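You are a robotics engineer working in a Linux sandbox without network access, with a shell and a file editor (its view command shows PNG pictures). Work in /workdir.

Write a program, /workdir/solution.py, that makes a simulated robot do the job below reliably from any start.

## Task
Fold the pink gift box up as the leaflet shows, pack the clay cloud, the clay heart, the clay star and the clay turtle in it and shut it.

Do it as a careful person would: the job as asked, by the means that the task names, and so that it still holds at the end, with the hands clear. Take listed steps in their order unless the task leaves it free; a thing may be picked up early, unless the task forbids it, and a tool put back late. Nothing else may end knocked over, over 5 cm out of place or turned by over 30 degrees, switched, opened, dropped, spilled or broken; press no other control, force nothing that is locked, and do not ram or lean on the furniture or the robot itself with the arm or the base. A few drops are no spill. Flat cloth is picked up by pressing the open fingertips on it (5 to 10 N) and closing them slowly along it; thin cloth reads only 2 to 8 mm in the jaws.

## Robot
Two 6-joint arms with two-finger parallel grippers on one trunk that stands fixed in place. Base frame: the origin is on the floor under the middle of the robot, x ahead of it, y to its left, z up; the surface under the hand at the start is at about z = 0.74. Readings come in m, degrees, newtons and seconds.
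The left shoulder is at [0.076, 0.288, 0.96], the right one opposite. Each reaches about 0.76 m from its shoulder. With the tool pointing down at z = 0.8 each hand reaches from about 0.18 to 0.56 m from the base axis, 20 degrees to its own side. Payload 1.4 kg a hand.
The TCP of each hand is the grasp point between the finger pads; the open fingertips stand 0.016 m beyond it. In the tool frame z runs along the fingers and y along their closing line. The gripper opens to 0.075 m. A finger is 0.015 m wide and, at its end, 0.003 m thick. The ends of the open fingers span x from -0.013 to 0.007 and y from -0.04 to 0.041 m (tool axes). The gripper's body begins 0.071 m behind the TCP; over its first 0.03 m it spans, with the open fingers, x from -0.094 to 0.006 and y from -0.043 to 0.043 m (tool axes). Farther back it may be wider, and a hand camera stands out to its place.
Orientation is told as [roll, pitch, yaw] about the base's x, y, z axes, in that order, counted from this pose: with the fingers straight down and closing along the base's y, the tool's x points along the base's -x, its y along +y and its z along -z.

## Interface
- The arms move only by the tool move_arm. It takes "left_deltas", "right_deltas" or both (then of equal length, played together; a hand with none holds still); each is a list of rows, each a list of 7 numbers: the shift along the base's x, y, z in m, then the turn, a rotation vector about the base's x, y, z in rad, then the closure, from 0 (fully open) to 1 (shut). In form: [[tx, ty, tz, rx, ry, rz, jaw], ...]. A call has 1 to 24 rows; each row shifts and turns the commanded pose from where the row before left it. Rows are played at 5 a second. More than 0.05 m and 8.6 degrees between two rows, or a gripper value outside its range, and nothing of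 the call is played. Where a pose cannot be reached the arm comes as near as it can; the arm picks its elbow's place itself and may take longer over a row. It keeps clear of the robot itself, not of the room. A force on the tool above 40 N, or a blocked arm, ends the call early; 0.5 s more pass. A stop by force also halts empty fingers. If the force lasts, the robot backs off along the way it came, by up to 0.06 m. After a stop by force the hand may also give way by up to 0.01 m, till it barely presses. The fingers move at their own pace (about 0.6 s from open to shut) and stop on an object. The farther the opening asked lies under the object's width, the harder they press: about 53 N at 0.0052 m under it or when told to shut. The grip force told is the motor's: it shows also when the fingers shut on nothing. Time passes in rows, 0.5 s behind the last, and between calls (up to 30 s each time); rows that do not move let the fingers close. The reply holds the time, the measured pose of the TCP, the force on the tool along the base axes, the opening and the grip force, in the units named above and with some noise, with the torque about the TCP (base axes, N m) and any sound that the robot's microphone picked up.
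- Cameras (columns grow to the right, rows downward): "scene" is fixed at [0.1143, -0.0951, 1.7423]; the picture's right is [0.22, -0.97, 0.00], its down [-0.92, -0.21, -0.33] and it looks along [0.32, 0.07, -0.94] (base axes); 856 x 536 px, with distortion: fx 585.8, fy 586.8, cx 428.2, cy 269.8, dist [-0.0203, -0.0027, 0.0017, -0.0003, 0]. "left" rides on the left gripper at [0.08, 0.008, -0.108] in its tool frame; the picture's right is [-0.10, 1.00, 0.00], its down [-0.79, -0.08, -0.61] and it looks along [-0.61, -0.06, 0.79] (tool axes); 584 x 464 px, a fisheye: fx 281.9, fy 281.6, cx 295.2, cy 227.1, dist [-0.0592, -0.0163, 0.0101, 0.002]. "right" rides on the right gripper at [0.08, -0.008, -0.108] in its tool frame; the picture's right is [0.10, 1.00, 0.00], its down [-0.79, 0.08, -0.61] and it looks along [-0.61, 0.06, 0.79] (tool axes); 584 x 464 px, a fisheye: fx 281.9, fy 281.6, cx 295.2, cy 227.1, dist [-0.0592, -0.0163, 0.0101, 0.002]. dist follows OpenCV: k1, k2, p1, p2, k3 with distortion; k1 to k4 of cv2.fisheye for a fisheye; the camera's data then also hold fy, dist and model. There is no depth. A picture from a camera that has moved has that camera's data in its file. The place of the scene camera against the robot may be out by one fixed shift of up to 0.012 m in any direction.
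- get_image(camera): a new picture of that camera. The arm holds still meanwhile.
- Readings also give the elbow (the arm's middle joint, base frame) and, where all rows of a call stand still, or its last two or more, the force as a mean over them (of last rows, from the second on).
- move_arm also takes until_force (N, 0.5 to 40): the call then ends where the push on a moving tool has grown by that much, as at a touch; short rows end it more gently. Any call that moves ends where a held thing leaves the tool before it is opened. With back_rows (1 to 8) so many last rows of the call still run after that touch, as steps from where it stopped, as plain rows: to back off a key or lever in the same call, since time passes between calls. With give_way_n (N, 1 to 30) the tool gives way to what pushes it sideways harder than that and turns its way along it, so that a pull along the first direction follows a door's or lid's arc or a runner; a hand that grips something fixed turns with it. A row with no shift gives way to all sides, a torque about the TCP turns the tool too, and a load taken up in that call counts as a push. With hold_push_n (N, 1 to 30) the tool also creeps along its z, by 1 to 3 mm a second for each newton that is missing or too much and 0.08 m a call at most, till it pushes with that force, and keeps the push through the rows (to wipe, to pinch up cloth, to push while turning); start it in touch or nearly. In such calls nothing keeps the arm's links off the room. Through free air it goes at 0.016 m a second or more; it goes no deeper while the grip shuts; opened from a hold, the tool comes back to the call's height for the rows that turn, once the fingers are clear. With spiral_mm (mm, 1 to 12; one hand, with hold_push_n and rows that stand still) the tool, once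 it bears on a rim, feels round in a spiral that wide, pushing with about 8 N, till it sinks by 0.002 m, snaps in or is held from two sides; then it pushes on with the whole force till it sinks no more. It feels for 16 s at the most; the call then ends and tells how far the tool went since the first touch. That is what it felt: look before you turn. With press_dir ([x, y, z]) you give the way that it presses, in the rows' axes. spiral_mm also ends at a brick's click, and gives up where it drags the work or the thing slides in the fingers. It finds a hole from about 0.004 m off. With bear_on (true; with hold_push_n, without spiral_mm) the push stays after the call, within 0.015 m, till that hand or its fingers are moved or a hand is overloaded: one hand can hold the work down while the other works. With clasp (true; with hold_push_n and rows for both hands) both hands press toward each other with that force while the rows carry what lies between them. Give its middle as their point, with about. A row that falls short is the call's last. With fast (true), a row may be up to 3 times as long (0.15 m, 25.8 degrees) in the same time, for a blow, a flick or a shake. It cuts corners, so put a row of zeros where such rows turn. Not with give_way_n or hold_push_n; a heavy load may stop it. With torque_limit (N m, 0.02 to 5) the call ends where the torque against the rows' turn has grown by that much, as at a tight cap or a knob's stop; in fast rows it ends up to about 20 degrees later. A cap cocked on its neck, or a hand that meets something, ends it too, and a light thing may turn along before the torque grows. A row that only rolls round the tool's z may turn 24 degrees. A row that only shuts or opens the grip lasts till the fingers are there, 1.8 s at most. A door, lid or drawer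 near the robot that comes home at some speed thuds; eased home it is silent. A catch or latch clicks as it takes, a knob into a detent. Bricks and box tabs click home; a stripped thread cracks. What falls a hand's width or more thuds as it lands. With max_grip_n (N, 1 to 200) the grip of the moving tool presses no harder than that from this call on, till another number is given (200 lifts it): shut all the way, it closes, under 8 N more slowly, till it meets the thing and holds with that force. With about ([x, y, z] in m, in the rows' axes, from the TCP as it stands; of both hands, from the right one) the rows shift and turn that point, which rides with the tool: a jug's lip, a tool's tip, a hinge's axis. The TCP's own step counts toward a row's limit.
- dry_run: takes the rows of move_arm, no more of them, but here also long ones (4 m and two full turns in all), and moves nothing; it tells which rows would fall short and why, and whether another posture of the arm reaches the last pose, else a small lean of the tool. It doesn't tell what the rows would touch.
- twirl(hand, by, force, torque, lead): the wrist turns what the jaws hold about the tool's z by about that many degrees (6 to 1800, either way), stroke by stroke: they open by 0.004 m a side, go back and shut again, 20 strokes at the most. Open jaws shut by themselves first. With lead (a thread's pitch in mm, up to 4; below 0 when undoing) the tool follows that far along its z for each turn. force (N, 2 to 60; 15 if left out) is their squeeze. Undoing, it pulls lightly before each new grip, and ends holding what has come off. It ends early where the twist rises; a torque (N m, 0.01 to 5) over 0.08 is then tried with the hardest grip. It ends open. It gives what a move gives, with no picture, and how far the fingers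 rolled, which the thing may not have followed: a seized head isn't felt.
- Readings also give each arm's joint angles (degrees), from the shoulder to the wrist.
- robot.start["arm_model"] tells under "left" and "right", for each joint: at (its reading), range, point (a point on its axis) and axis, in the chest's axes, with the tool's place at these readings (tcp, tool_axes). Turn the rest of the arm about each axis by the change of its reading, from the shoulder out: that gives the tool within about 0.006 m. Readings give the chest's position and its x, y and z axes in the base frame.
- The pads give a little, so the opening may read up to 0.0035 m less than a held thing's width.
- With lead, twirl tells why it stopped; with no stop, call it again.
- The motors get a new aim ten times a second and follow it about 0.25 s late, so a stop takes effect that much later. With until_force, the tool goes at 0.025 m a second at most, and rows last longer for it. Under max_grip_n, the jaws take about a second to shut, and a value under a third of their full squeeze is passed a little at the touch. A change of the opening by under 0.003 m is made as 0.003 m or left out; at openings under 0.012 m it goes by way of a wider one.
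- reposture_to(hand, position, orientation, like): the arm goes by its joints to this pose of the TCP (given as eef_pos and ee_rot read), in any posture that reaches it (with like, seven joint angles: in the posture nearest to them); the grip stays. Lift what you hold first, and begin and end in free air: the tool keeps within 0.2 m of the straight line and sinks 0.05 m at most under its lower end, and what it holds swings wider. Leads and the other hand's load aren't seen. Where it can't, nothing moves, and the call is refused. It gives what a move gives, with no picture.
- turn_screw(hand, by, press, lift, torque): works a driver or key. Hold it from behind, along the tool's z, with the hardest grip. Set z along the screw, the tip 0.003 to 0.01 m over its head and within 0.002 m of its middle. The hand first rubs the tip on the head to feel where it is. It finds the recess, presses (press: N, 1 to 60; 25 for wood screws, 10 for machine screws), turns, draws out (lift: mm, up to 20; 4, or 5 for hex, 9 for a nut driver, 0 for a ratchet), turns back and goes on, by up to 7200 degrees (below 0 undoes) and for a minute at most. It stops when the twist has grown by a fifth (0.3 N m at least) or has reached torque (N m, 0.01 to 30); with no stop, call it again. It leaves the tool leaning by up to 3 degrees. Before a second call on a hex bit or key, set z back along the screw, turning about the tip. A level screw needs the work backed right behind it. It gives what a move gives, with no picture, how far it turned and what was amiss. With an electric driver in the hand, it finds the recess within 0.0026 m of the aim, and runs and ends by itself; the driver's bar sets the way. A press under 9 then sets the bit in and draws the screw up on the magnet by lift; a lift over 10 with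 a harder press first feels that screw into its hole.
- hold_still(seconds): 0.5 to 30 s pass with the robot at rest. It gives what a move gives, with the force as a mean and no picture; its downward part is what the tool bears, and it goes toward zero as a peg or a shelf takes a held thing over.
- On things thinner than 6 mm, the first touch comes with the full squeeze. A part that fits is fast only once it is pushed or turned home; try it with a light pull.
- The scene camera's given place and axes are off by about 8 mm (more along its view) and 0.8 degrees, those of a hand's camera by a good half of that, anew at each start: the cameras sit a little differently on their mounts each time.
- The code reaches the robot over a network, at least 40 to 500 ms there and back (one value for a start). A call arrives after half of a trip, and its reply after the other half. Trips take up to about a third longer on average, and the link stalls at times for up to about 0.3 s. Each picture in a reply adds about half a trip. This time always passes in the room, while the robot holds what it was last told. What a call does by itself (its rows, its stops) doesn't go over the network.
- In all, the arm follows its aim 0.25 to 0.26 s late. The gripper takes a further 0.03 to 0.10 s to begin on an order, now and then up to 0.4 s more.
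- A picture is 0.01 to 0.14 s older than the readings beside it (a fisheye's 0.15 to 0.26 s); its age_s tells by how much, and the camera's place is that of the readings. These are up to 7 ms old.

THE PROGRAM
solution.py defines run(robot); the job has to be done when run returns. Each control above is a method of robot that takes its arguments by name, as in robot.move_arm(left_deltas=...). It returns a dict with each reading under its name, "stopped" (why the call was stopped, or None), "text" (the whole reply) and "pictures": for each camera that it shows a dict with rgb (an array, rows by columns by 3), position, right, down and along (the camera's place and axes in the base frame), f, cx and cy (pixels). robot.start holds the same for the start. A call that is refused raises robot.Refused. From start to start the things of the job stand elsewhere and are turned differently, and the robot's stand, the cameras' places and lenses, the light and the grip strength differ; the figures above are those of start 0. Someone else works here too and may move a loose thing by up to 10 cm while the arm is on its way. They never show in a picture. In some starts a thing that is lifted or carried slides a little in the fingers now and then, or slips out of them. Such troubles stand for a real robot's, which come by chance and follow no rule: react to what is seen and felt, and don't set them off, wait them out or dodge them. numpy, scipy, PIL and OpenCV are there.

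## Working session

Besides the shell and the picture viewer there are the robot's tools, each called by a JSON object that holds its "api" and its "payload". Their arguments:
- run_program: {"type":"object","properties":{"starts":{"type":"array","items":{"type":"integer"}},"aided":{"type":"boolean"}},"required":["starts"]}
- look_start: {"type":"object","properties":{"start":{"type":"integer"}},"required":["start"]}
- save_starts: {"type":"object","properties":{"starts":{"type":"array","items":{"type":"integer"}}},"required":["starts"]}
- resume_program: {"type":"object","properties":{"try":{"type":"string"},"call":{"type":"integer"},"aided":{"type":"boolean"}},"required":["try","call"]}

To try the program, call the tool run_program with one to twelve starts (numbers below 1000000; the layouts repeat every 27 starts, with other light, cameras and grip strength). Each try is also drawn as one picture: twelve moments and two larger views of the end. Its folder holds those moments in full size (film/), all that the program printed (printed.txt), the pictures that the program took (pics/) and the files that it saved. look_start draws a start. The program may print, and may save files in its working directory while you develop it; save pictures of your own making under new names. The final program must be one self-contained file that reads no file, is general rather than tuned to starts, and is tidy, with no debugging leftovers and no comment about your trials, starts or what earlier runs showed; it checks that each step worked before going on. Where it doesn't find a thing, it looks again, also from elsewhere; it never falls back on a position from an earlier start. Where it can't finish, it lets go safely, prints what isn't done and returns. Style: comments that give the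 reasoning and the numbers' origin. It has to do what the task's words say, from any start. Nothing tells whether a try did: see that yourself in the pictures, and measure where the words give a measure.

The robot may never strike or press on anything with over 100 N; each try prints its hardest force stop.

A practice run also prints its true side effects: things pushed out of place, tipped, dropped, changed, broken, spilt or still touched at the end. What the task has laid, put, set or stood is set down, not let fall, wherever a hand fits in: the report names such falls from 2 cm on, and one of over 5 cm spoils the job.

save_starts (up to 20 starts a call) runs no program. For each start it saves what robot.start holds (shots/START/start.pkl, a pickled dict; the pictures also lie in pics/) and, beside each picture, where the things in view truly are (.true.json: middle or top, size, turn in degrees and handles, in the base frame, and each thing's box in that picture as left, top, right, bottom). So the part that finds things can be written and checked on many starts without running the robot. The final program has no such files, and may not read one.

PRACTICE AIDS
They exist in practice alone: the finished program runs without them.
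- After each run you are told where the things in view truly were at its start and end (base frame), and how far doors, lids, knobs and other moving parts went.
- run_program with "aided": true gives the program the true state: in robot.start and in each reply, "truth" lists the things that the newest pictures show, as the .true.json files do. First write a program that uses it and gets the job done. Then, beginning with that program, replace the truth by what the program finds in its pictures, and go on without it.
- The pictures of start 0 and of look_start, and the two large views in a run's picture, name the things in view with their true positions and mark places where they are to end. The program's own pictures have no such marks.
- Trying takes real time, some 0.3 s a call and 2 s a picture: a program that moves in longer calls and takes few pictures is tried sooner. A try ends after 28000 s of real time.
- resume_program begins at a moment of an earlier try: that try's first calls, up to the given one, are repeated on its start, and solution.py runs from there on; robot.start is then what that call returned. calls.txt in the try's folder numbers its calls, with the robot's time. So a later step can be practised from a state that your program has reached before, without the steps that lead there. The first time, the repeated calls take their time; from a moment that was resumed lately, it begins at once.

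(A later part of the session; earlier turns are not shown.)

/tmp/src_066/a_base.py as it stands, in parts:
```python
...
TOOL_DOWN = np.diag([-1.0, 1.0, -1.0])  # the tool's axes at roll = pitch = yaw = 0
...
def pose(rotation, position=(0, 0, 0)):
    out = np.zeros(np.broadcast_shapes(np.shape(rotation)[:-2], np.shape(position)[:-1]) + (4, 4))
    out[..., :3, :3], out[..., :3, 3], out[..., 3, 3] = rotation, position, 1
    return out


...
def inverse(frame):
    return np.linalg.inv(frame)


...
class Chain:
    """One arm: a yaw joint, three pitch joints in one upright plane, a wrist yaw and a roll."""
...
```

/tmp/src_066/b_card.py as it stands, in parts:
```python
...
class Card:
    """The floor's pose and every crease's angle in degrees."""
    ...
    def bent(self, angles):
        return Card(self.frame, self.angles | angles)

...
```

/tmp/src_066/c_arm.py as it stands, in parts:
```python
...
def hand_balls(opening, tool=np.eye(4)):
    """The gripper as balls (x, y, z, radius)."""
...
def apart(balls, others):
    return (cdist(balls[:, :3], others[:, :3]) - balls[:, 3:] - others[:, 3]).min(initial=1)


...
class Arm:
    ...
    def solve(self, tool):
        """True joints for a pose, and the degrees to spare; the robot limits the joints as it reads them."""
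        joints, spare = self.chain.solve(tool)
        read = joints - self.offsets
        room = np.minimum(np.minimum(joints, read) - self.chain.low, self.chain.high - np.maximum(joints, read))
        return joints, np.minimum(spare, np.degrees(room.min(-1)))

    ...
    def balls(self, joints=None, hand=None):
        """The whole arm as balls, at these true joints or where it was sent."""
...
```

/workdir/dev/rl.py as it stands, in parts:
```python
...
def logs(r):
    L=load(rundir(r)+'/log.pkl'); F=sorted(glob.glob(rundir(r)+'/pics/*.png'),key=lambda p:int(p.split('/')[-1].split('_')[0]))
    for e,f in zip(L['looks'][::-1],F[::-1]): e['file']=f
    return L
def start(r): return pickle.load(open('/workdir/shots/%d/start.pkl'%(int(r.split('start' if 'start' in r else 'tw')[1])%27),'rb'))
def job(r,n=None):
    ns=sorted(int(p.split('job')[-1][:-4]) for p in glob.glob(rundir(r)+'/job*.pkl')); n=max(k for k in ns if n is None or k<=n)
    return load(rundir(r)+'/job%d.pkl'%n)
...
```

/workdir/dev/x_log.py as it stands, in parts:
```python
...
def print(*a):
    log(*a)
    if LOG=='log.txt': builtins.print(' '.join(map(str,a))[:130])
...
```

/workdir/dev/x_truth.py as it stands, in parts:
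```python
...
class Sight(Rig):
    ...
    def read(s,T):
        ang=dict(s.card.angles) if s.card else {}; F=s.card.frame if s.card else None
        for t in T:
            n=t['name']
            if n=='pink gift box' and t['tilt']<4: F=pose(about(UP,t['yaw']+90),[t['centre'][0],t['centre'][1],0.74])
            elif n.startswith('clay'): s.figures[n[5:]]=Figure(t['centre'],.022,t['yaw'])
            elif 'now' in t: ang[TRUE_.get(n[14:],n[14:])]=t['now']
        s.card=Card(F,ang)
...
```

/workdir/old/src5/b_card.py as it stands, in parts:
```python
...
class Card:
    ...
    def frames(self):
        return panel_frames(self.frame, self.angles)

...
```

View /workdir/pics/a.jpg

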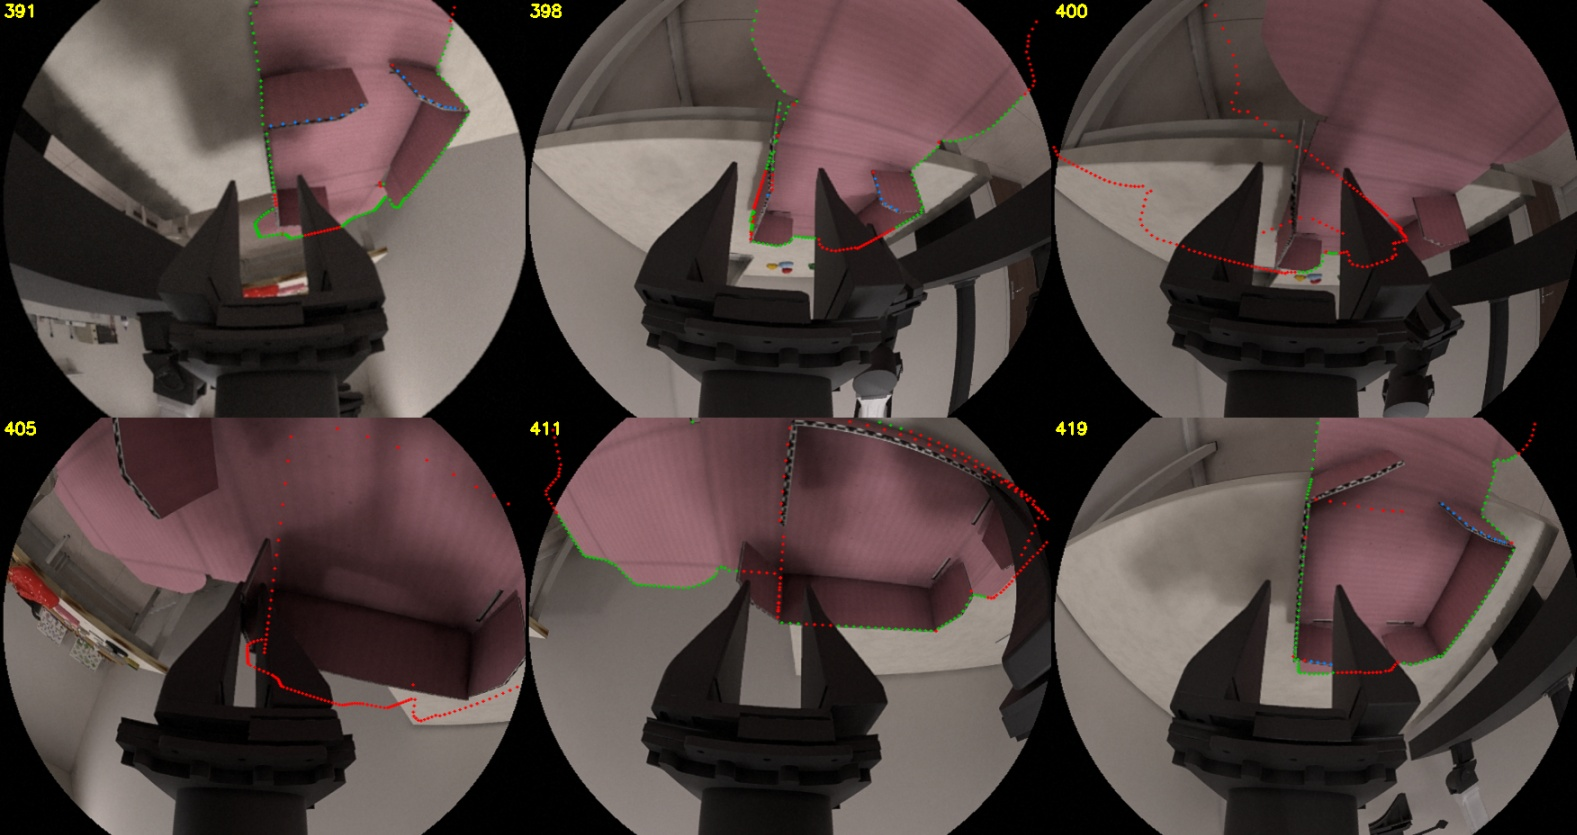

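```bash
cd /workdir && cat src/e_work.py
```

```text
# ---------------------------------------------------------------------------
# Choosing how and where to do a piece of work, and bringing the card there
# ---------------------------------------------------------------------------
HOVER = 0.045  # a hand comes in from this far behind its grip
SIDES = ("left side", "right side")
WINGS = ("left wing", "right wing")
AROUND = 0.045  # opening of jaws that go round a panel


def places_around(frame):
    """A grid of places (x, y, heading) where both hands reach the box's floor, and the index of this frame in it."""
    axes = []
    for here, low, high in zip(frame[:2, 3], (0.29, -0.17), (0.55, 0.13)):
        axes.append(here + 0.02 * np.arange(min(0, np.ceil((low - here) / 0.02)), max(0, (high - here) // 0.02) + 1))
    axes.append(flat_place(frame)[2] + np.arange(-150, 151, 10))
    index = tuple(np.abs(axis - here).argmin() for axis, here in zip(axes, flat_place(frame)))
    return np.stack(np.meshgrid(*axes, indexing="ij"), -1), index


def flood(free, start):
    """How many steps lead from the start to each free node of a grid."""
    steps = np.full(free.shape, np.inf)
    steps[start] = 0
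    while True:
        farther = np.where(free, np.minimum(steps, ndimage.minimum_filter(steps, 3, mode="nearest") + 1), steps)
        if (farther == steps).all():
            return steps
        steps = farther


def pinch(name, along, out, slant, flip):
    """A grip on a panel, in the axes of the flat blank, so far along its crease and out from it.

    The hand comes from the panel's free end, slanted toward the crease's y; flip tells on which side its camera is.
    """
    sin, cos = sincos(slant)
    x, z = flip * np.array([-sin, cos, 0]), -np.array([cos, sin, 0])
    return PANELS[name].axes @ pose(np.column_stack([x, np.cross(z, x), z]), [out, along, 0]) @ shift(-TIP)


def upright(tip, yaw, lean=0.0, toward=None):
    """Fingers down at a point; they lean to the camera's side, or toward a given heading."""
    toward = yaw + 180 if toward is None else toward
    tilt = about(UP, toward) @ about(LEFT, lean) @ about(UP, yaw - toward)
    return pose(tilt @ TOOL_DOWN, tip) @ shift(-TIP)


def parking(arm):
    """Out of the card's and the other hand's way."""
    return upright([0.25, 0.32 * arm.side, 0.95], 10 * arm.side, 5)


class Way:
    """One way for one hand to take part in a piece of work: its poses, in the axes of the card's place."""

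    def __init__(self, arm, tools, shapes, opening=0.003, touches=(), cost=0.0, **details):
        self.arm, self.shapes, self.touches, self.cost = arm, shapes, touches, cost
        self.tools = np.broadcast_to(tools, (len(shapes), 4, 4))
        self.openings = np.broadcast_to(opening, len(shapes))
        self.wall = self.grip = None
        self.loads = []  # aims with the forces that the hand will use, where these are large
        self.give = 0.11  # an arm that yields much farther to a load counts as blocked
        self.__dict__.update(details)


Plan = collections.namedtuple("Plan", "score way helper frame node slides")


class Worker(Sight):
    """Margins are shares of what is ample: 1 is all that one could wish, 0 is touch or the end of reach."""

    def __init__(self, robot):
        super().__init__(robot)
        self.chance = np.random.default_rng(0)
        self.fickle = 0.0  # how much chance there is in a choice; more after a failure

    def figure_balls(self, but=None):
        return np.array([(*figure.place, figure.radius) for name, figure in self.figures.items()
                         if name != but and name not in self.taken]).reshape(-1, 4)

    def margin(self, arm, tools):
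        """Of reach, and of room toward stand, leaflet, wall and table."""
        margin = np.atleast_1d(arm.spare(tools) / 15)
        good = margin > 0
        places, radii = apply(np.reshape(tools, margin.shape + (4, 4))[good], BULK[:, :3]), BULK[:, 3]
        margin[good] = np.min([margin[good], (from_stand(places) - radii).min(-1) / 0.025,
                               (self.from_room(places) - radii).min(-1) / 0.04,
                               (places[..., 2] - radii - TABLE)[:, :-1].min(-1) / 0.015], 0)
        return np.minimum(margin, 1)

    def card_margin(self, shapes, frames):
        """How clear the card, in these shapes, is of leaflet, figures and stand in each of these places."""
        rims = np.vstack([shape.rims() for shape in shapes])
        outline = rims[cv2.convexHull(rims[:, :2].astype("float32"), returnPoints=False)[:, 0]]
        outline = np.linspace(outline, np.roll(outline, 1, 0), 4, endpoint=False).reshape(-1, 3)
        points = apply(frames, outline)
        margin = np.minimum(self.from_room(points).min(-1), points[..., 0].min(-1) - 0.1) / 0.02
        if rims[:, 2].max() > 0.12:
            margin = np.minimum(margin, apply(frames, rims[rims[:, 2] > 0.12])[..., 0].min(-1) / 0.02 - STAND[0] / 0.02)
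        for *place, radius in self.figure_balls():
            local = apply(inverse(frames), np.array(place))
            margin = np.minimum(margin, (cdist(local[:, :2], rims[:, :2]).min(1) - radius) / 0.02)
        return np.minimum(margin, 1)

    def own_margin(self, way):
        """Of the hand toward the card. Fingertips have to come near it, so they count as thinner."""
        margin = 1.0
        for tool, shape, opening in zip(way.tools, way.shapes, way.openings):
            hand = hand_balls(opening)
            hand[:, 3] -= np.interp(hand[:, 2], [-0.045, -0.015], [0, 0.009])
            margin = min(margin, shape.clearance(moved(hand, tool), way.touches) / 0.012)
        return margin

    def margins(self, way, frames):
        margin = np.full(len(frames), self.own_margin(way))
        for tool in np.unique(way.tools, axis=0):
            good = margin > 0
            if good.any():
                margin[good] = np.minimum(margin[good], self.margin(way.arm, frames[good] @ tool))
        for load in way.loads:
            good = margin > 0
            if good.any() and load.force.any():
                # Under a load the pose asked for lies beyond the true one, and the robot keeps that one off its stand.
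                aim = load.within(frames[good])
                asked = way.arm.chain.forward(way.arm.bearing(aim) + way.arm.offsets)[0]
                margin[good] = np.min([margin[good], (way.give - norm((asked - aim.tool)[:, :3, 3])) / 0.03,
                                       (from_stand(apply(asked, BULK[:, :3])) - BULK[:, 3]).min(-1) / 0.025], 0)
        return margin

    def joint_margin(self, ways, shapes, frame):
        """Of whole arms toward each other, the card and the figures."""
        margin = 1
        for number, shape in enumerate(shapes):
            # A way with one pose keeps it; one with fewer poses than there are shapes has left by then.
            arms = [way.arm.balls(way.arm.solve(frame @ way.tools[number % len(way.tools)])[0],
                                  hand_balls(way.openings[number % len(way.tools)]))
                    for way in ways if not 1 < len(way.tools) <= number]
            for balls in arms:
                # Fingers are meant to come near the card; their roots may lie against it.
                stout = moved(balls[balls[:, 3] > 0.0095], inverse(frame))
                stout[:, 3] -= 0.009 * (stout[:, 3] < 0.013)
                margin = min(margin, shape.clearance(stout) / 0.012, apart(balls, self.figure_balls()) / 0.01,
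                             (self.from_room(balls[:, :3]) - balls[:, 3]).min() / 0.02)
            if len(arms) == 2:
                margin = min(margin, (apart(*arms) - 0.01) / 0.04)
        if len(ways) == 2 and all(way.loads for way in ways) and margin > 0:
            # The robot keeps the poses that are asked for apart, and under a load these lie far beyond the true ones.
            for aims in itertools.product(ways[0].loads, ways[1].loads[:1]):
                arms = [way.arm.balls(way.arm.bearing(aim.within(frame)) + way.arm.offsets, hand_balls(way.openings[0]))
                        for way, aim in zip(ways, aims)]
                margin = min(margin, apart(*arms) / 0.08)
        return margin

    def robot_allows(self, ways, frame):
        """The robot keeps its arms farther apart than their shapes need, and goes by the poses asked for; ask it."""
        aims = [way.loads or [Aim(tool) for tool in way.tools] for way in ways]
        count = len(aims[0]) if ways[1].loads or len(aims[1]) == 1 else min(map(len, aims))
        rows = {}
        for way, some in zip(ways, aims):
            arm = way.arm
            tools = [arm.command] + [arm.chain.forward(arm.bearing(aim.within(frame)))[0]
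                                     for aim in [Aim(way.tools[0])] + [some[n if len(some) >= count else 0] for n in range(count)]]
            rows[arm.name + "_deltas"] = [[*map(float, gap(a, b)), 0.5] for a, b in zip(tools, tools[1:])]
        try:
            text = self.robot.dry_run(**rows)["text"]
        except self.robot.Refused:
            return True
        return "other arm" not in text or "(row 1:" in text

    def taking_margin(self, way, frame):
        """Of a hand that comes to a new grip on a wall, while the other is parked."""
        if way.cost == 0:
            return 1
        other, shapes = self.other(way.arm), way.shapes[:1] * 2
        taking = Way(way.arm, [way.tools[0], backed(way.tools[0], HOVER)], shapes, 0.036, way.touches)
        parked = Way(other, inverse(frame) @ parking(other), shapes, OPEN)
        return min(self.margins(taking, frame[None])[0], self.joint_margin([taking, parked], shapes, frame))

    def slides(self, grips):
        """For each of these grips that can be had now: in how many steps it slides the card to each place."""
        shape, (places, here) = self.shape(), places_around(self.card.frame)
        frames = place_at(*np.moveaxis(places, -1, 0))
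        room = self.card_margin([shape], frames.reshape(-1, 4, 4)).reshape(places.shape[:3])
        roomy = room >= min(0.3, room[here] - 0.1)
        found = []
        for way in grips:
            if self.taking_margin(way, frames[here]) > 0.2:
                reach = np.full(room.shape, -np.inf)
                reach[roomy] = self.margin(way.arm, frames[roomy] @ way.tools[0])
                found.append((way, flood(reach >= min(0.3, reach[here] - 0.1), here), reach))
        return found

    def choose(self, ways, helps=(), slides=()):
        """The best of these ways, the best help by the other hand, and the best place that the card can be slid to."""
        places, here = places_around(self.card.frame)
        steps = np.min([flood(np.zeros(places.shape[:3], bool), here)] + [slide[1] for slide in slides], 0)
        nodes = np.argwhere(steps < np.inf)
        frames = place_at(*places[tuple(nodes.T)].T)
        room = self.card_margin([s for way in ways[:1] + ways[-1:] for s in way.shapes], frames) if slides else np.ones(1)
        nodes, frames, room = nodes[room > 0], frames[room > 0], room[room > 0]
        # Sliding the card far costs time and is a risk; so is a new grip.
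        away = norm(nodes - here)
        toll = 0.018 * away + 0.04 * (away > 0) + self.fickle * self.chance.random(len(nodes))

        def rated(candidates):
            found = [(way, np.minimum(room, self.margins(way, frames))) for way in candidates]
            return [(way, margin, way.cost + self.fickle * self.chance.random())
                    for way, margin in found if margin.max(initial=0) > 0]

        options = []
        helpers = rated(helps) if helps else [(None, room, 0)]
        for (way, first, cost), (helper, second, more) in itertools.product(rated(ways), helpers):
            if helper is None or helper.arm is not way.arm:
                margin = np.minimum(first, second)
                best = np.argmax(np.where(margin > 0, margin - toll, -9))
                if margin[best] > 0:
                    options.append((margin[best], toll[best] + cost + more, way, helper, best))
        checked = []
        for margin, cost, way, helper, best in sorted(options, key=lambda option: option[1] - option[0])[:1200]:
            if sum(plan.score >= margin - cost for plan in checked) >= 12:
                break
            margin = min(margin, self.joint_margin([way, helper] if helper else [way], way.shapes, frames[best]))
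            if margin > 0 and helper and helper.wall:
                margin = min(margin, 3 * self.taking_margin(helper, frames[best]))
            if margin > 0:
                checked.append(Plan(margin - cost, way, helper, frames[best], tuple(nodes[best]), slides))
        for plan in sorted(checked, key=lambda plan: -plan.score)[:40]:
            if plan.helper is None or self.robot_allows([plan.way, plan.helper], plan.frame):
                return plan
        raise Trouble("no way to reach it")

    @staticmethod
    def best_of(planner, choices):
        plans = []
        for choice in choices:
            with contextlib.suppress(Trouble):
                plans.append(planner(choice))
        if not plans:
            raise Trouble("no way to reach it")
        return max(plans, key=lambda plan: plan.score)

    def shape(self):
        """The card as it is, in the axes of its place."""
        return Card(np.eye(4), self.card.angles)

    def wall_grips(self, walls, shapes=None, arms=None):
        """Ways to hold the card by a standing wall; the present one is the cheapest."""
        shapes = shapes or [self.shape()]
        grips = []
        for arm, wall, along, slant, flip in itertools.product(
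                arms or self.arms, walls, (-0.025, 0.025), (-42, -28, -12, 12, 28, 42), (1, -1)):
            if flip * slant > -20:
                grips.append((arm, wall, pinch(wall, along, 0.026, slant, flip), 0.15))
        if self.holder and self.holder.wall in walls and self.holder.arm in (arms or self.arms):
            grips.append((self.holder.arm, self.holder.wall, self.holder.grip, 0))
        return [Way(arm, [shape.frames[wall] @ grip for shape in shapes], shapes, 0.009 if wall == "front" else 0.003,
                    [wall] + ["rim", "inner", "left front ear", "right front ear"] * (wall == "front"),
                    cost, wall=wall, grip=grip) for arm, wall, grip, cost in grips]

    def any_slides(self):
        walls = ["front"] * self.locked + [name for name in SIDES if self.card.angles[name] > 45]
        if walls:
            return self.slides(self.wall_grips(walls))
        # Card clings to fingertips more than to the table, so the open jaws can slide and turn the flat blank.
        spots = [(x, y, CARD) for x, y in ((0, 0), (0, 0.04), (0, -0.04), (0.08, 0))]
        return self.slides([Way(arm, tool, [self.shape()], 0.07, NAMES, 0.15, loads=[Aim(tool, -10 * UP)])
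                            for arm, spot, yaw, lean in itertools.product(self.arms, spots, range(0, 360, 45), (0, 20))
                            for tool in [upright(spot, yaw, lean)]])

    def travel(self, arm, tool, opening=None, load=(), card=None):
        """Through free air, by the joints, to a pose in the base frame; load is what the hand holds, as balls."""
        end, spare = arm.solve(tool)
        if spare < 0:
            raise Trouble(f"the {arm.name} hand cannot reach that far")
        if opening is not None:
            arm.wanted_opening = opening
        hand = np.vstack([hand_balls(arm.wanted_opening), *load])
        other, figures, card = self.other(arm).balls(), self.figure_balls(), card or self.card

        def clearance(joints):
            balls = arm.balls(joints, hand)
            places, radii = balls[:, :3], balls[:, 3]
            stand = np.where(places[:, 2] - radii < 1.0, from_stand(places), 1)  # the upper arm rises from it
            fixed = np.min([places[:, 2] - TABLE, stand, self.from_room(places) - 0.005], 0) - radii
            return min(fixed.min(), apart(balls, figures),
                       apart(balls, other) - 0.03, card.clearance(balls) if card else 1)

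        if clearance(end) < -0.025:
            raise Trouble(f"there is no room for the {arm.name} hand")
        path, arm.trim = [arm.goal + arm.offsets], np.zeros(6)
        for joints in route(arm, end, clearance)[1:]:
            count = 1 + int(np.abs((joints - path[-1]) / [0.08, 0.08, 0.09, 0.11, 0.11, 0.13]).max())
            path += list(np.linspace(path[-1], joints, count + 1)[1:])
        self.move({arm: [Aim(tool) for tool in arm.chain.forward(np.array(path[1:]))[0]]}, step=0.045, rest=1)
        arm.rebase()

    def park(self, *arms):
        for arm in arms:
            if norm(gap(arm.aim.tool, parking(arm))[:3]) > 0.03:
                self.travel(arm, parking(arm))

    def look_round(self):
        """The card from the scene's camera and from both hands, and the figures anew."""
        self.park(*self.arms)
        for figure in self.figures.values():
            figure.spread = 0.05
        # The scene's camera is too far off to tell creases, but it shows where the hands are to look.
        pictures, before = [self.picture(None)], (self.state.copy(), self.covariance.copy())
        self.study(pictures, 0.24, 177)
        for arm in self.arms:
            for lean, yaw in ((25, -45), (10, -20), (20, 0)):
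                place = np.clip(self.card.frame[:3, 3] + [-0.03, 0.09 * arm.side, 0.2], [0.3, -0.25, 0], [0.46, 0.2, 1])
                with contextlib.suppress(Trouble):
                    self.travel(arm, upright(place, yaw * arm.side, lean), OPEN)
                    pictures.insert(0, self.picture(arm))
                    break
            self.park(arm)
        self.state, self.covariance = self.reset(PLACE, self.state[PLACE], [0.015, 0.015, 0.07], *before)
        found = self.study(pictures, 0.24, 177)
        for picture in pictures:
            self.spot_figures(picture)
        if not found:
            raise Trouble("the card is not to be made out")

    def on_card(self, aim):
        return (aim if isinstance(aim, Aim) else Aim(aim)).within(self.card.frame)

    def hover(self, arm, tool, opening):
        """Goes to a pose in the card's axes and looks; follows the card if it proves to be elsewhere."""
        for _ in range(3):
            self.travel(arm, self.card.frame @ tool, opening)
            self.look(arm)
            if norm(gap(arm.tool, self.card.frame @ tool)[:3]) < 0.02:
                return
        raise Trouble("the card is not where it was seen")

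    def clamp(self, arm, aim=None):
        """Shuts the jaws on card. Empty they read 0, on one ply 2.3 mm."""
        arm.wanted_opening = 0
        self.move({arm: aim or arm.aim}, step=0.004, rest=4, max_grip_n=50)
        self.check_grip(arm)

    @staticmethod
    def check_grip(arm):
        if not 0.001 < arm.opening < 0.013:
            raise Trouble(f"the {arm.name} hand has no hold of the card")

    def open_and_leave(self, arm):
        self.move({arm: Aim(arm.aim.tool, opening=arm.wanted_opening)})
        self.jaws(arm, np.clip(arm.opening + 0.014, 0.03, OPEN))
        tools = [backed(arm.aim.tool, distance) for distance in (0.015, 0.03, HOVER)]
        self.move({arm: [Aim(tool) for tool in tools if arm.spare(tool) > 0] or arm.aim}, step=0.015)

    def let_go(self):
        if self.holder:
            arm, self.holder = self.holder.arm, None
            self.open_and_leave(arm)
            self.believe(self.card)

    def take(self, way):
        if not (self.holder and self.holder.arm is way.arm and np.array_equal(self.holder.grip, way.grip)):
            self.let_go()
            self.park(self.other(way.arm))
            self.hover(way.arm, backed(self.shape().frames[way.wall] @ way.grip, HOVER), 0.036)
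            self.move({way.arm: Aim(self.card.frames[way.wall] @ way.grip)})
            self.settle(way.arm, 0.003)
            self.clamp(way.arm)
            self.holder = way

    def bring(self, plan):
        """Slides the card to the plan's place, if it is not there; then the helper takes its wall."""
        places, here = places_around(self.card.frame)
        if plan.node != here:
            def toll(slide):
                way, steps, reach = slide
                keeps = way.wall and plan.helper and plan.helper.wall == way.wall and plan.helper.arm is way.arm \
                    and np.array_equal(plan.helper.grip, way.grip)
                return 0.02 * steps[plan.node] + way.cost - 0.15 * bool(keeps) - 0.5 * min(reach[here], reach[plan.node])

            way, steps, _ = min((slide for slide in plan.slides if slide[1][plan.node] < np.inf), key=toll)
            path = [plan.node]
            while steps[path[0]] > 0:
                # Back through the flood, as near to the straight line as it allows.
                count, node = steps[path[0]], np.array(path[0])
                before = [other for other in np.argwhere(steps == count - 1) if np.abs(other - node).max() == 1]
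                path.insert(0, tuple(min(before, key=lambda other: norm(
                    other - here - (plan.node - np.array(here)) * (count - 1) / steps[plan.node]))))
            self.slide(way, [place_at(*places[node]) for node in path])
        if plan.helper and plan.helper.wall:
            self.take(plan.helper)

    def slide(self, way, frames):
        arm = way.arm
        if way.wall:
            self.take(way)
        self.park(self.other(arm))
        if not way.wall:
            self.press(way)
        held = inverse(self.card.frame) @ arm.aim.tool
        # The table's friction is 0.4 of what presses the card on it.
        down = 0 if way.wall else norm(arm.force)
        force = down * (0.4 * unit(frames[-1][:3, 3] - frames[0][:3, 3] + 1e-9) - UP)
        self.move({arm: [Aim(frame @ held, force) for frame in frames]}, step=0.02 if way.wall else 0.01, rest=1)
        self.believe(self.card.at(frames[-1]), 0.008 if way.wall else 0.02)
        if way.wall:
            self.check_grip(arm)
        else:
            self.lift_off(arm)
            self.travel(arm, shift(0.08 * UP) @ arm.aim.tool)
            self.look(arm)

    def presses(self, spots, shapes, newtons, height=0.005):
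        """Ways to hold the card down with shut fingertips."""
        flat = [name for name in NAMES if all(abs(shape.frames[name][2, 2]) > 0.99 for shape in shapes)]
        leans = [(0, 0)] + list(itertools.product((12, 24), range(0, 360, 45)))
        tools = [(upright([*spot, height], yaw, lean, toward), lean)
                 for spot, yaw, (lean, toward) in itertools.product(spots, range(0, 360, 45), leans)]
        return [Way(arm, tool, shapes, 0, flat, lean / 300, loads=[Aim(tool, -newtons * UP)])
                for arm in self.arms for tool, lean in tools]

    def press(self, way):
        self.hover(way.arm, backed(way.tools[0], 0.025), way.openings[0])
        self.move({way.arm: [self.on_card(way.tools[0]), self.on_card(way.loads[-1])]}, step=0.007)

    def lift_off(self, arm):
        self.move({arm: [Aim(arm.aim.tool), Aim(backed(arm.aim.tool, 0.025))]})
```

```bash
cd /workdir && cat src/c_arm.py; python - <<'E'
exec(open('/workdir/dev/rl.py').read())
r='066_start31'; L=logs(r); S=job(r,400)
M={m['n']:m for m in L['moves']}
ch={h:Chain(start(r)['arm_model'][h],np.array(start(r)['chest position'])) for h in ('left','right')}
def true(n,h):
    R=M[n]['r']; tool=pose(Rotation.from_euler('xyz',R[h+'_ee_rot'],degrees=True).as_matrix()@TOOL_DOWN,R[h+'_eef_pos']); return ch[h].solve(tool)[0]+M[n]['aim'][h][4]
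for n in (401,402,403,406):
    a=S.left.balls(true(n,'left'),hand_balls(.003)); b=S.right.balls(true(n,'right'),hand_balls(.003))
    d=cdist(a[:,:3],b[:,:3])-a[:,3:]-b[:,3]; i,j=np.unravel_index(d.argmin(),d.shape); print(n,d.min(),i,j,a[i],b[j],len(a))
F,ang=M[401]['card']; c=Card(F,ang); grip=inverse(c.bent({'left back ear':152}).frames['left back ear'])@M[403]['aim']['right'][0]
a=S.left.balls(true(401,'left'),hand_balls(.003))
for t in range(0,160,8):
    b=S.right.balls(S.right.solve(c.bent({'left back ear':t}).frames['left back ear']@grip)[0],hand_balls(.003)); print(t,round(apart(a,b),3),end='; ')
E
```

```text
# ---------------------------------------------------------------------------
# The arms
# ---------------------------------------------------------------------------
OPEN = 0.075
TIP = np.array([0.0, 0.0, 0.016])  # between the fingers' ends, in tool axes
GAINS = np.array([80, 80, 80, 10, 10, 10.0])  # N m per rad by which a joint yields
LAG = np.radians([0.3, 0.55, 0.55, 0.4, 0.42, 0.38])  # how far friction keeps a joint behind
STAND = (0.18, 0.93)  # the plate that the arms stand on ends at this x and lies under this z
# The parts of a hand that stick out most, as balls: camera, the body's corners, motor, wrist, fingertips.
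BULK = np.array([(0.085, 0, -0.112, 0.022), *[(x, y, -0.086, 0.016) for x in (-0.08, -0.008) for y in (-0.028, 0.028)],
                 (-0.044, 0, -0.14, 0.034), (-0.044, 0, -0.185, 0.042), (0, 0, -0.02, 0.01)])


def hand_balls(opening, tool=np.eye(4)):
    """The gripper as balls (x, y, z, radius)."""
    balls = []
    for depth in (0.001, 0.012, 0.026, 0.042, 0.06, 0.076):
        # A finger is a pyramid: its back slants by 45 degrees, its outer face by 16.
        radius = 0.0015 + 0.145 * depth
        for x in np.linspace(0.006 - radius, radius - 0.009 - depth, 2 + int(depth / 0.018)):
            balls += [(x, s * (opening / 2 + radius), TIP[2] - depth, radius) for s in (1, -1)]
    balls += [(x, y, -0.086, 0.016) for x in (-0.08, -0.056, -0.032, -0.008) for y in (-0.028, 0, 0.028)]
    balls += [(-0.044, 0, z, 0.034) for z in (-0.115, -0.14, -0.166)]  # the motor
    balls += [(x, 0, -0.115, 0.01) for x in (0, 0.02, 0.04, 0.06)] + [BULK[0]]  # the camera on its stalk
    return moved(np.array(balls), tool)


def moved(balls, frame):
    return np.column_stack([apply(frame, balls[:, :3]), balls[:, 3]])


def apart(balls, others):
    return (cdist(balls[:, :3], others[:, :3]) - balls[:, 3:] - others[:, 3]).min(initial=1)


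def from_stand(points):
    return np.maximum(points[..., 0] - STAND[0], points[..., 2] - STAND[1])


def backed(tool, distance):
    return tool @ shift([0, 0, -distance])


class Aim:
    """A pose of the tool, the force that a point of it is to put on the world there, and the jaws' opening."""

    def __init__(self, tool, force=(0, 0, 0), point=TIP, opening=None):
        self.tool, self.force, self.point = tool, np.array(force, float), np.array(point, float)
        self.opening = opening

    def toward(self, other, share):
        opening = None if other.opening is None else self.opening + share * (other.opening - self.opening)
        return Aim(between(self.tool, other.tool, share), self.force + share * (other.force - self.force),
                   other.point, opening)

    def within(self, frame):
        """This aim, which was given in the axes of a frame."""
        return Aim(frame @ self.tool, frame[..., :3, :3] @ self.force, self.point, self.opening)

    def pushing(self, force):
        return Aim(self.tool, force, self.point, self.opening)


class Arm:
    def __init__(self, name, start):
        self.name = name
        self.side = 1 if name == "left" else -1
        self.chain = Chain(start["arm_model"][name], np.array(start["chest position"]))
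        self.offsets = np.zeros(6)  # true joints minus read joints
        self.trim = np.zeros(6)  # what the command needs besides, as learnt from the readings
        self.note(start)
        self.mount = inverse(self.reading) @ View(start["pictures"][name]).frame
        self.wanted_opening = OPEN
        self.restart(self.reading)
        self.doubts = []

    def note(self, reply):
        angles = Rotation.from_euler("xyz", reply[self.name + "_ee_rot"], degrees=True)
        self.reading = pose(angles.as_matrix() @ TOOL_DOWN, reply[self.name + "_eef_pos"])
        self.joints = self.chain.solve(self.reading)[0]
        self.opening, self.grip = reply[self.name + "_opening"], reply[self.name + "_gripper_force"]

    def restart(self, command):
        """After a stop, the next rows count from about this pose."""
        self.command = command
        self.goal = self.loaded = self.joints
        self.way = np.zeros(6)
        self.force, self.point = np.zeros(3), TIP
        self.doubts = [1, 1, 1 / 2, 1 / 3]

    def rebase(self):
        """In free air the tool is where it was sent. That shows it if the robot has cut rows short unnoticed."""
        miss = gap(self.chain.forward(self.goal)[0], self.reading)
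        if norm(miss * [1, 1, 1, 0.2, 0.2, 0.2]) > 0.011:
            self.doubts = [1, 1 / 2, 1 / 3]
        if self.doubts:
            miss *= self.doubts.pop(0)
            self.command = pose(turn(miss[3:]) @ self.command[:3, :3], self.command[:3, 3] + miss[:3])

    @property
    def tool(self):
        return self.chain.forward(self.joints + self.offsets)[0]

    @property
    def aim(self):
        return Aim(self.chain.forward(self.goal + self.offsets)[0], self.force, self.point, self.wanted_opening)

    def solve(self, tool):
        """True joints for a pose, and the degrees to spare; the robot limits the joints as it reads them."""
        joints, spare = self.chain.solve(tool)
        read = joints - self.offsets
        room = np.minimum(np.minimum(joints, read) - self.chain.low, self.chain.high - np.maximum(joints, read))
        return joints, np.minimum(spare, np.degrees(room.min(-1)))

    def spare(self, tool):
        return self.solve(tool)[1]

    def bearing(self, aim):
        """The joints to ask for: beyond the aim by what they yield under its force."""
        joints = self.chain.solve(aim.tool)[0]
        torques = dot(self.chain.jacobian(joints, apply(aim.tool, aim.point)), aim.force[..., None, :])
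        return joints - self.offsets + torques / GAINS

    def command_for(self, aim):
        """The pose to ask for next. It is ahead by what the joints' friction takes."""
        self.goal, self.force, self.point = self.chain.solve(aim.tool)[0] - self.offsets, aim.force, aim.point
        if aim.opening is not None:
            self.wanted_opening = aim.opening
        loaded = self.bearing(aim)
        self.way = np.clip(self.way + (loaded - self.loaded) / np.radians(0.25), -1, 1)
        self.loaded = loaded
        return self.chain.forward(np.clip(loaded + self.trim + LAG * self.way, self.chain.low, self.chain.high))[0]

    def balls(self, joints=None, hand=None):
        """The whole arm as balls, at these true joints or where it was sent."""
        tool, (shoulder, elbow, wrist, centre), axes = self.chain.forward(
            self.goal + self.offsets if joints is None else joints)
        links = np.vstack([np.linspace(shoulder, elbow, 5)[2:], np.linspace(elbow, wrist, 6)[1:],
                           (wrist + centre) / 2])
        # The motor of the fifth joint sticks out along its axis, to 0.1 m from the wrist's centre.
        motor = np.array([[0, 0.048], [0, 0.071], [0.25, 0.071]]) @ [wrist - centre, -axes[4]] + centre
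        return np.vstack([moved(hand_balls(self.wanted_opening) if hand is None else hand, tool),
                          np.column_stack([links, np.full(len(links), 0.042)]), np.column_stack([motor, [0.034] * 3])])


def route(arm, end, clearance, margin=0.02):
    """Joint waypoints to the end; near its ends a route may be as tight as they are."""
    chain, start = arm.chain, arm.goal + arm.offsets
    ends = [(joints, clearance(joints)) for joints in (start, end)]
    levers = np.array([0.45, 0.45, 0.4, 0.25, 0.2, 0.12])  # m of the hand's way for each rad

    def length(*path):
        return norm(np.diff(path, axis=0) * levers).sum()

    def free(a, b):
        count = int(length(a, b) / 0.012) + 1
        for share in sorted(np.arange(1, count + 1) / count, key=lambda share: abs(share - 0.5)):
            joints = a + share * (b - a)
            if clearance(joints) < min(margin, *(tight - 0.002 + 0.15 * length(joints, q) for q, tight in ends)):
                return False
        return True

    def exits(joints):
        """The pose itself, and places straight back from it or above it that can be had freely."""
        tool = chain.forward(joints)[0]
        found = [[joints]]
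        for way in (UP, -tool[:3, 2]):
            path = [joints]
            for distance in (0.02, 0.05, 0.09, 0.14):
                farther, spare = arm.solve(shift(way * distance) @ tool)
                if spare < 3 or not free(path[-1], farther):
                    break
                path = path + [farther]
                found.append(path)
        return found

    outs, ins = exits(start), [path[::-1] for path in exits(end)]
    for out, back in sorted(itertools.product(outs, ins), key=lambda pair: length(*pair[0], *pair[1])):
        if free(out[-1], back[0]):
            return out + back
    # Else trees grow from both ends till they meet.
    chance = np.random.default_rng(0)
    for attempt in range(500):
        out, back = outs[chance.integers(len(outs))], ins[chance.integers(len(ins))]
        via = out[-1] + chance.random() * (back[0] - out[-1]) + chance.normal(size=6) * (0.03 + attempt / 6000) / levers
        if (via < chain.low).any() or (via > chain.high).any() or arm.spare(chain.forward(via)[0]) < 5 \
                or clearance(via) < margin:
            continue
        out, back = min(outs, key=lambda path: length(path[-1], via)), min(ins, key=lambda path: length(via, path[0]))
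        there, onward = free(out[-1], via), free(via, back[0])
        outs += [out + [via]] * there
        ins += [[via] + back] * onward
        if there and onward:
            path, shorter = out + [via] + back, [start]
            while len(path) > 1:
                path = path[next((n for n in range(len(path) - 1, 1, -1) if free(path[0], path[n])), 1):]
                shorter.append(path[0])
            return shorter
    if margin > 0.006:
        return route(arm, end, clearance, margin / 2)
    raise Trouble(f"no free way for the {arm.name} arm")


class Rig:
    """Both arms, moved by aims in the true base frame."""

    def __init__(self, robot):
        self.robot = robot
        self.left, self.right = self.arms = Arm("left", robot.start), Arm("right", robot.start)
        self.heard = ""

    def other(self, arm):
        return self.right if arm is self.left else self.left

    def move(self, paths, step=0.012, rest=0, **options):
        """Takes each arm through its aims, in step with the other; step is the way per row in m."""
        paths = {arm: aims if isinstance(aims, list) else [aims] for arm, aims in paths.items()}
        for arm, aims in paths.items():
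            if arm.spare(np.array([aim.tool for aim in aims])).min() < -3:
                raise Trouble(f"the {arm.name} hand cannot reach that far")
        rows = {arm: [] for arm in paths}
        for number in range(max(map(len, paths.values()))):
            legs = {arm: (arm.aim, aims[min(number, len(aims) - 1)]) for arm, aims in paths.items()}
            count = 1 + int(max(max(norm(gap(a.tool, b.tool) * [1, 1, 1, 0.15, 0.15, 0.15]) / step,
                                    norm(b.force - a.force) / 8) for a, b in legs.values()))
            for share in np.arange(1, count + 1) / count:
                self.add_rows(rows, {arm: arm.command_for(a.toward(b, share)) for arm, (a, b) in legs.items()})
        for _ in range(rest):
            self.add_rows(rows, {arm: arm.command for arm in paths})
        self.play(rows, options)

    @staticmethod
    def add_rows(rows, commands):
        """Rows are kept as pairs of the pose that they start from and their seven numbers."""
        deltas = {arm: gap(arm.command, command) for arm, command in commands.items()}
        # A row may be 0.05 m and 0.15 rad long.
        count = 1 + int(max(max(norm(d[:3]) / 0.049, norm(d[3:]) / 0.148) for d in deltas.values()))
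        for arm, delta in deltas.items():
            row = [*map(float, delta / count), float(np.clip(1 - arm.wanted_opening / OPEN, 0, 1))]
            rows[arm] += [(between(arm.command, commands[arm], n / count), row) for n in range(count)]
            arm.command = commands[arm]

    def play(self, rows, options):
        total = len(next(iter(rows.values())))
        size = -(-total // -(-total // 24))
        for first in range(0, total, size):
            try:
                reply = self.robot.move_arm(
                    **{arm.name + "_deltas": [row for _, row in rows[arm][first:first + size]] for arm in rows}, **options)
                why, played = reply["stopped"] or self.shortfall(reply, rows), first + size
            except self.robot.Refused as refusal:
                reply, why, played = self.robot.hold_still(seconds=0.5), str(refusal), first
            self.note(reply)
            if why:
                for arm in self.arms if reply["stopped"] else rows:
                    arm.restart(arm.reading if reply["stopped"] else rows[arm][played][0] if played < total else arm.command)
                raise Trouble(why)

    @staticmethod
    def shortfall(reply, arms):
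        """Tells of rows that fell short by much. The soft arm bears a small shortfall, which is made up in free air."""
        for arm in arms:
            for key, text in reply.items():
                if key.startswith(arm.name + " hand out of reach"):
                    arm.doubts = [1, 1 / 2, 1 / 3]
                    if max(map(float, re.findall(r"short by ([\d.]+) m", text)), default=1) > 0.015:
                        return key
        return None

    def note(self, reply):
        self.heard += reply.get("heard") or ""
        for arm in self.arms:
            arm.note(reply)

    def wait(self, seconds):
        self.note(self.robot.hold_still(seconds=seconds))

    def settle(self, arm, within=0.0015):
        """In free air: brings the fingertips nearer to their aim than friction left them."""
        for _ in range(3):
            if norm(apply(arm.tool, TIP) - apply(arm.aim.tool, TIP)) < within:
                return
            miss = np.clip(arm.goal - arm.joints, -0.02, 0.02)
            way = np.where(np.abs(miss) > np.radians(0.15), np.sign(miss), arm.way)
            # A joint that turns back gets only part of what friction may take, so that it does not overshoot.
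            arm.way, arm.trim = way, np.clip(arm.trim + miss - 0.5 * LAG * (way - arm.way), -0.03, 0.03)
            self.move({arm: arm.aim}, rest=1)

    def jaws(self, arm, opening, **options):
        arm.wanted_opening = opening
        self.move({arm: arm.aim}, rest=3, **options)

    def loosely(self, arm, aims, **options):
        """A move in which card slides or snaps. The robot stops at that as at a lost load or a knock; then go on."""
        other = self.other(arm)
        paths, hold = {arm: aims}, other.aim
        for left in (2, 1, 0):
            try:
                return self.move(paths, **options)
            except Trouble as trouble:
                if not left or "left the tool" not in str(trouble) and "40 N" not in str(trouble):
                    raise
                paths = {arm: aims[-1] if isinstance(aims, list) else aims, other: hold}

    def steer(self, arm, aim, force, most=15.0):
        """Takes a fingertip to its aim against a load, by pushing harder while it lags; gives the force it took."""
        for _ in range(3):
            self.loosely(arm, aim.pushing(force), step=0.008)
            place = apply(aim.tool, aim.point)
            miss = place - apply(arm.tool, aim.point)
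            if norm(miss) < 0.002:
                break
            levers = arm.chain.jacobian(arm.joints + arm.offsets, place)
            force = force + 0.7 * np.linalg.solve(levers.T / GAINS @ levers, miss)
            force *= min(1, most / norm(force))
        return force
401 0.1331051556263418 46 46 [ 0.3  -0.15  0.9   0.02] [ 0.42 -0.26  0.89  0.02] 76
402 0.06836507459020713 74 72 [ 0.31 -0.13  0.98  0.03] [ 0.35 -0.27  0.98  0.04] 76
403 -0.018705981203533215 30 63 [ 0.32 -0.12  0.85  0.01] [ 0.32 -0.13  0.84  0.02] 76
406 0.04000373205983262 74 72 [ 0.31 -0.13  0.98  0.03] [ 0.35 -0.24  0.99  0.04] 76
0 0.135; 8 0.131; 16 0.127; 24 0.123; 32 0.12; 40 0.116; 48 0.108; 56 0.095; 64 0.083; 72 0.071; 80 0.06; 88 0.049; 96 0.028; 104 0.005; 112 -0.017; 120 -0.019; 128 -0.011; 136 -0.0; 144 0.012; 152 0.032; 
```

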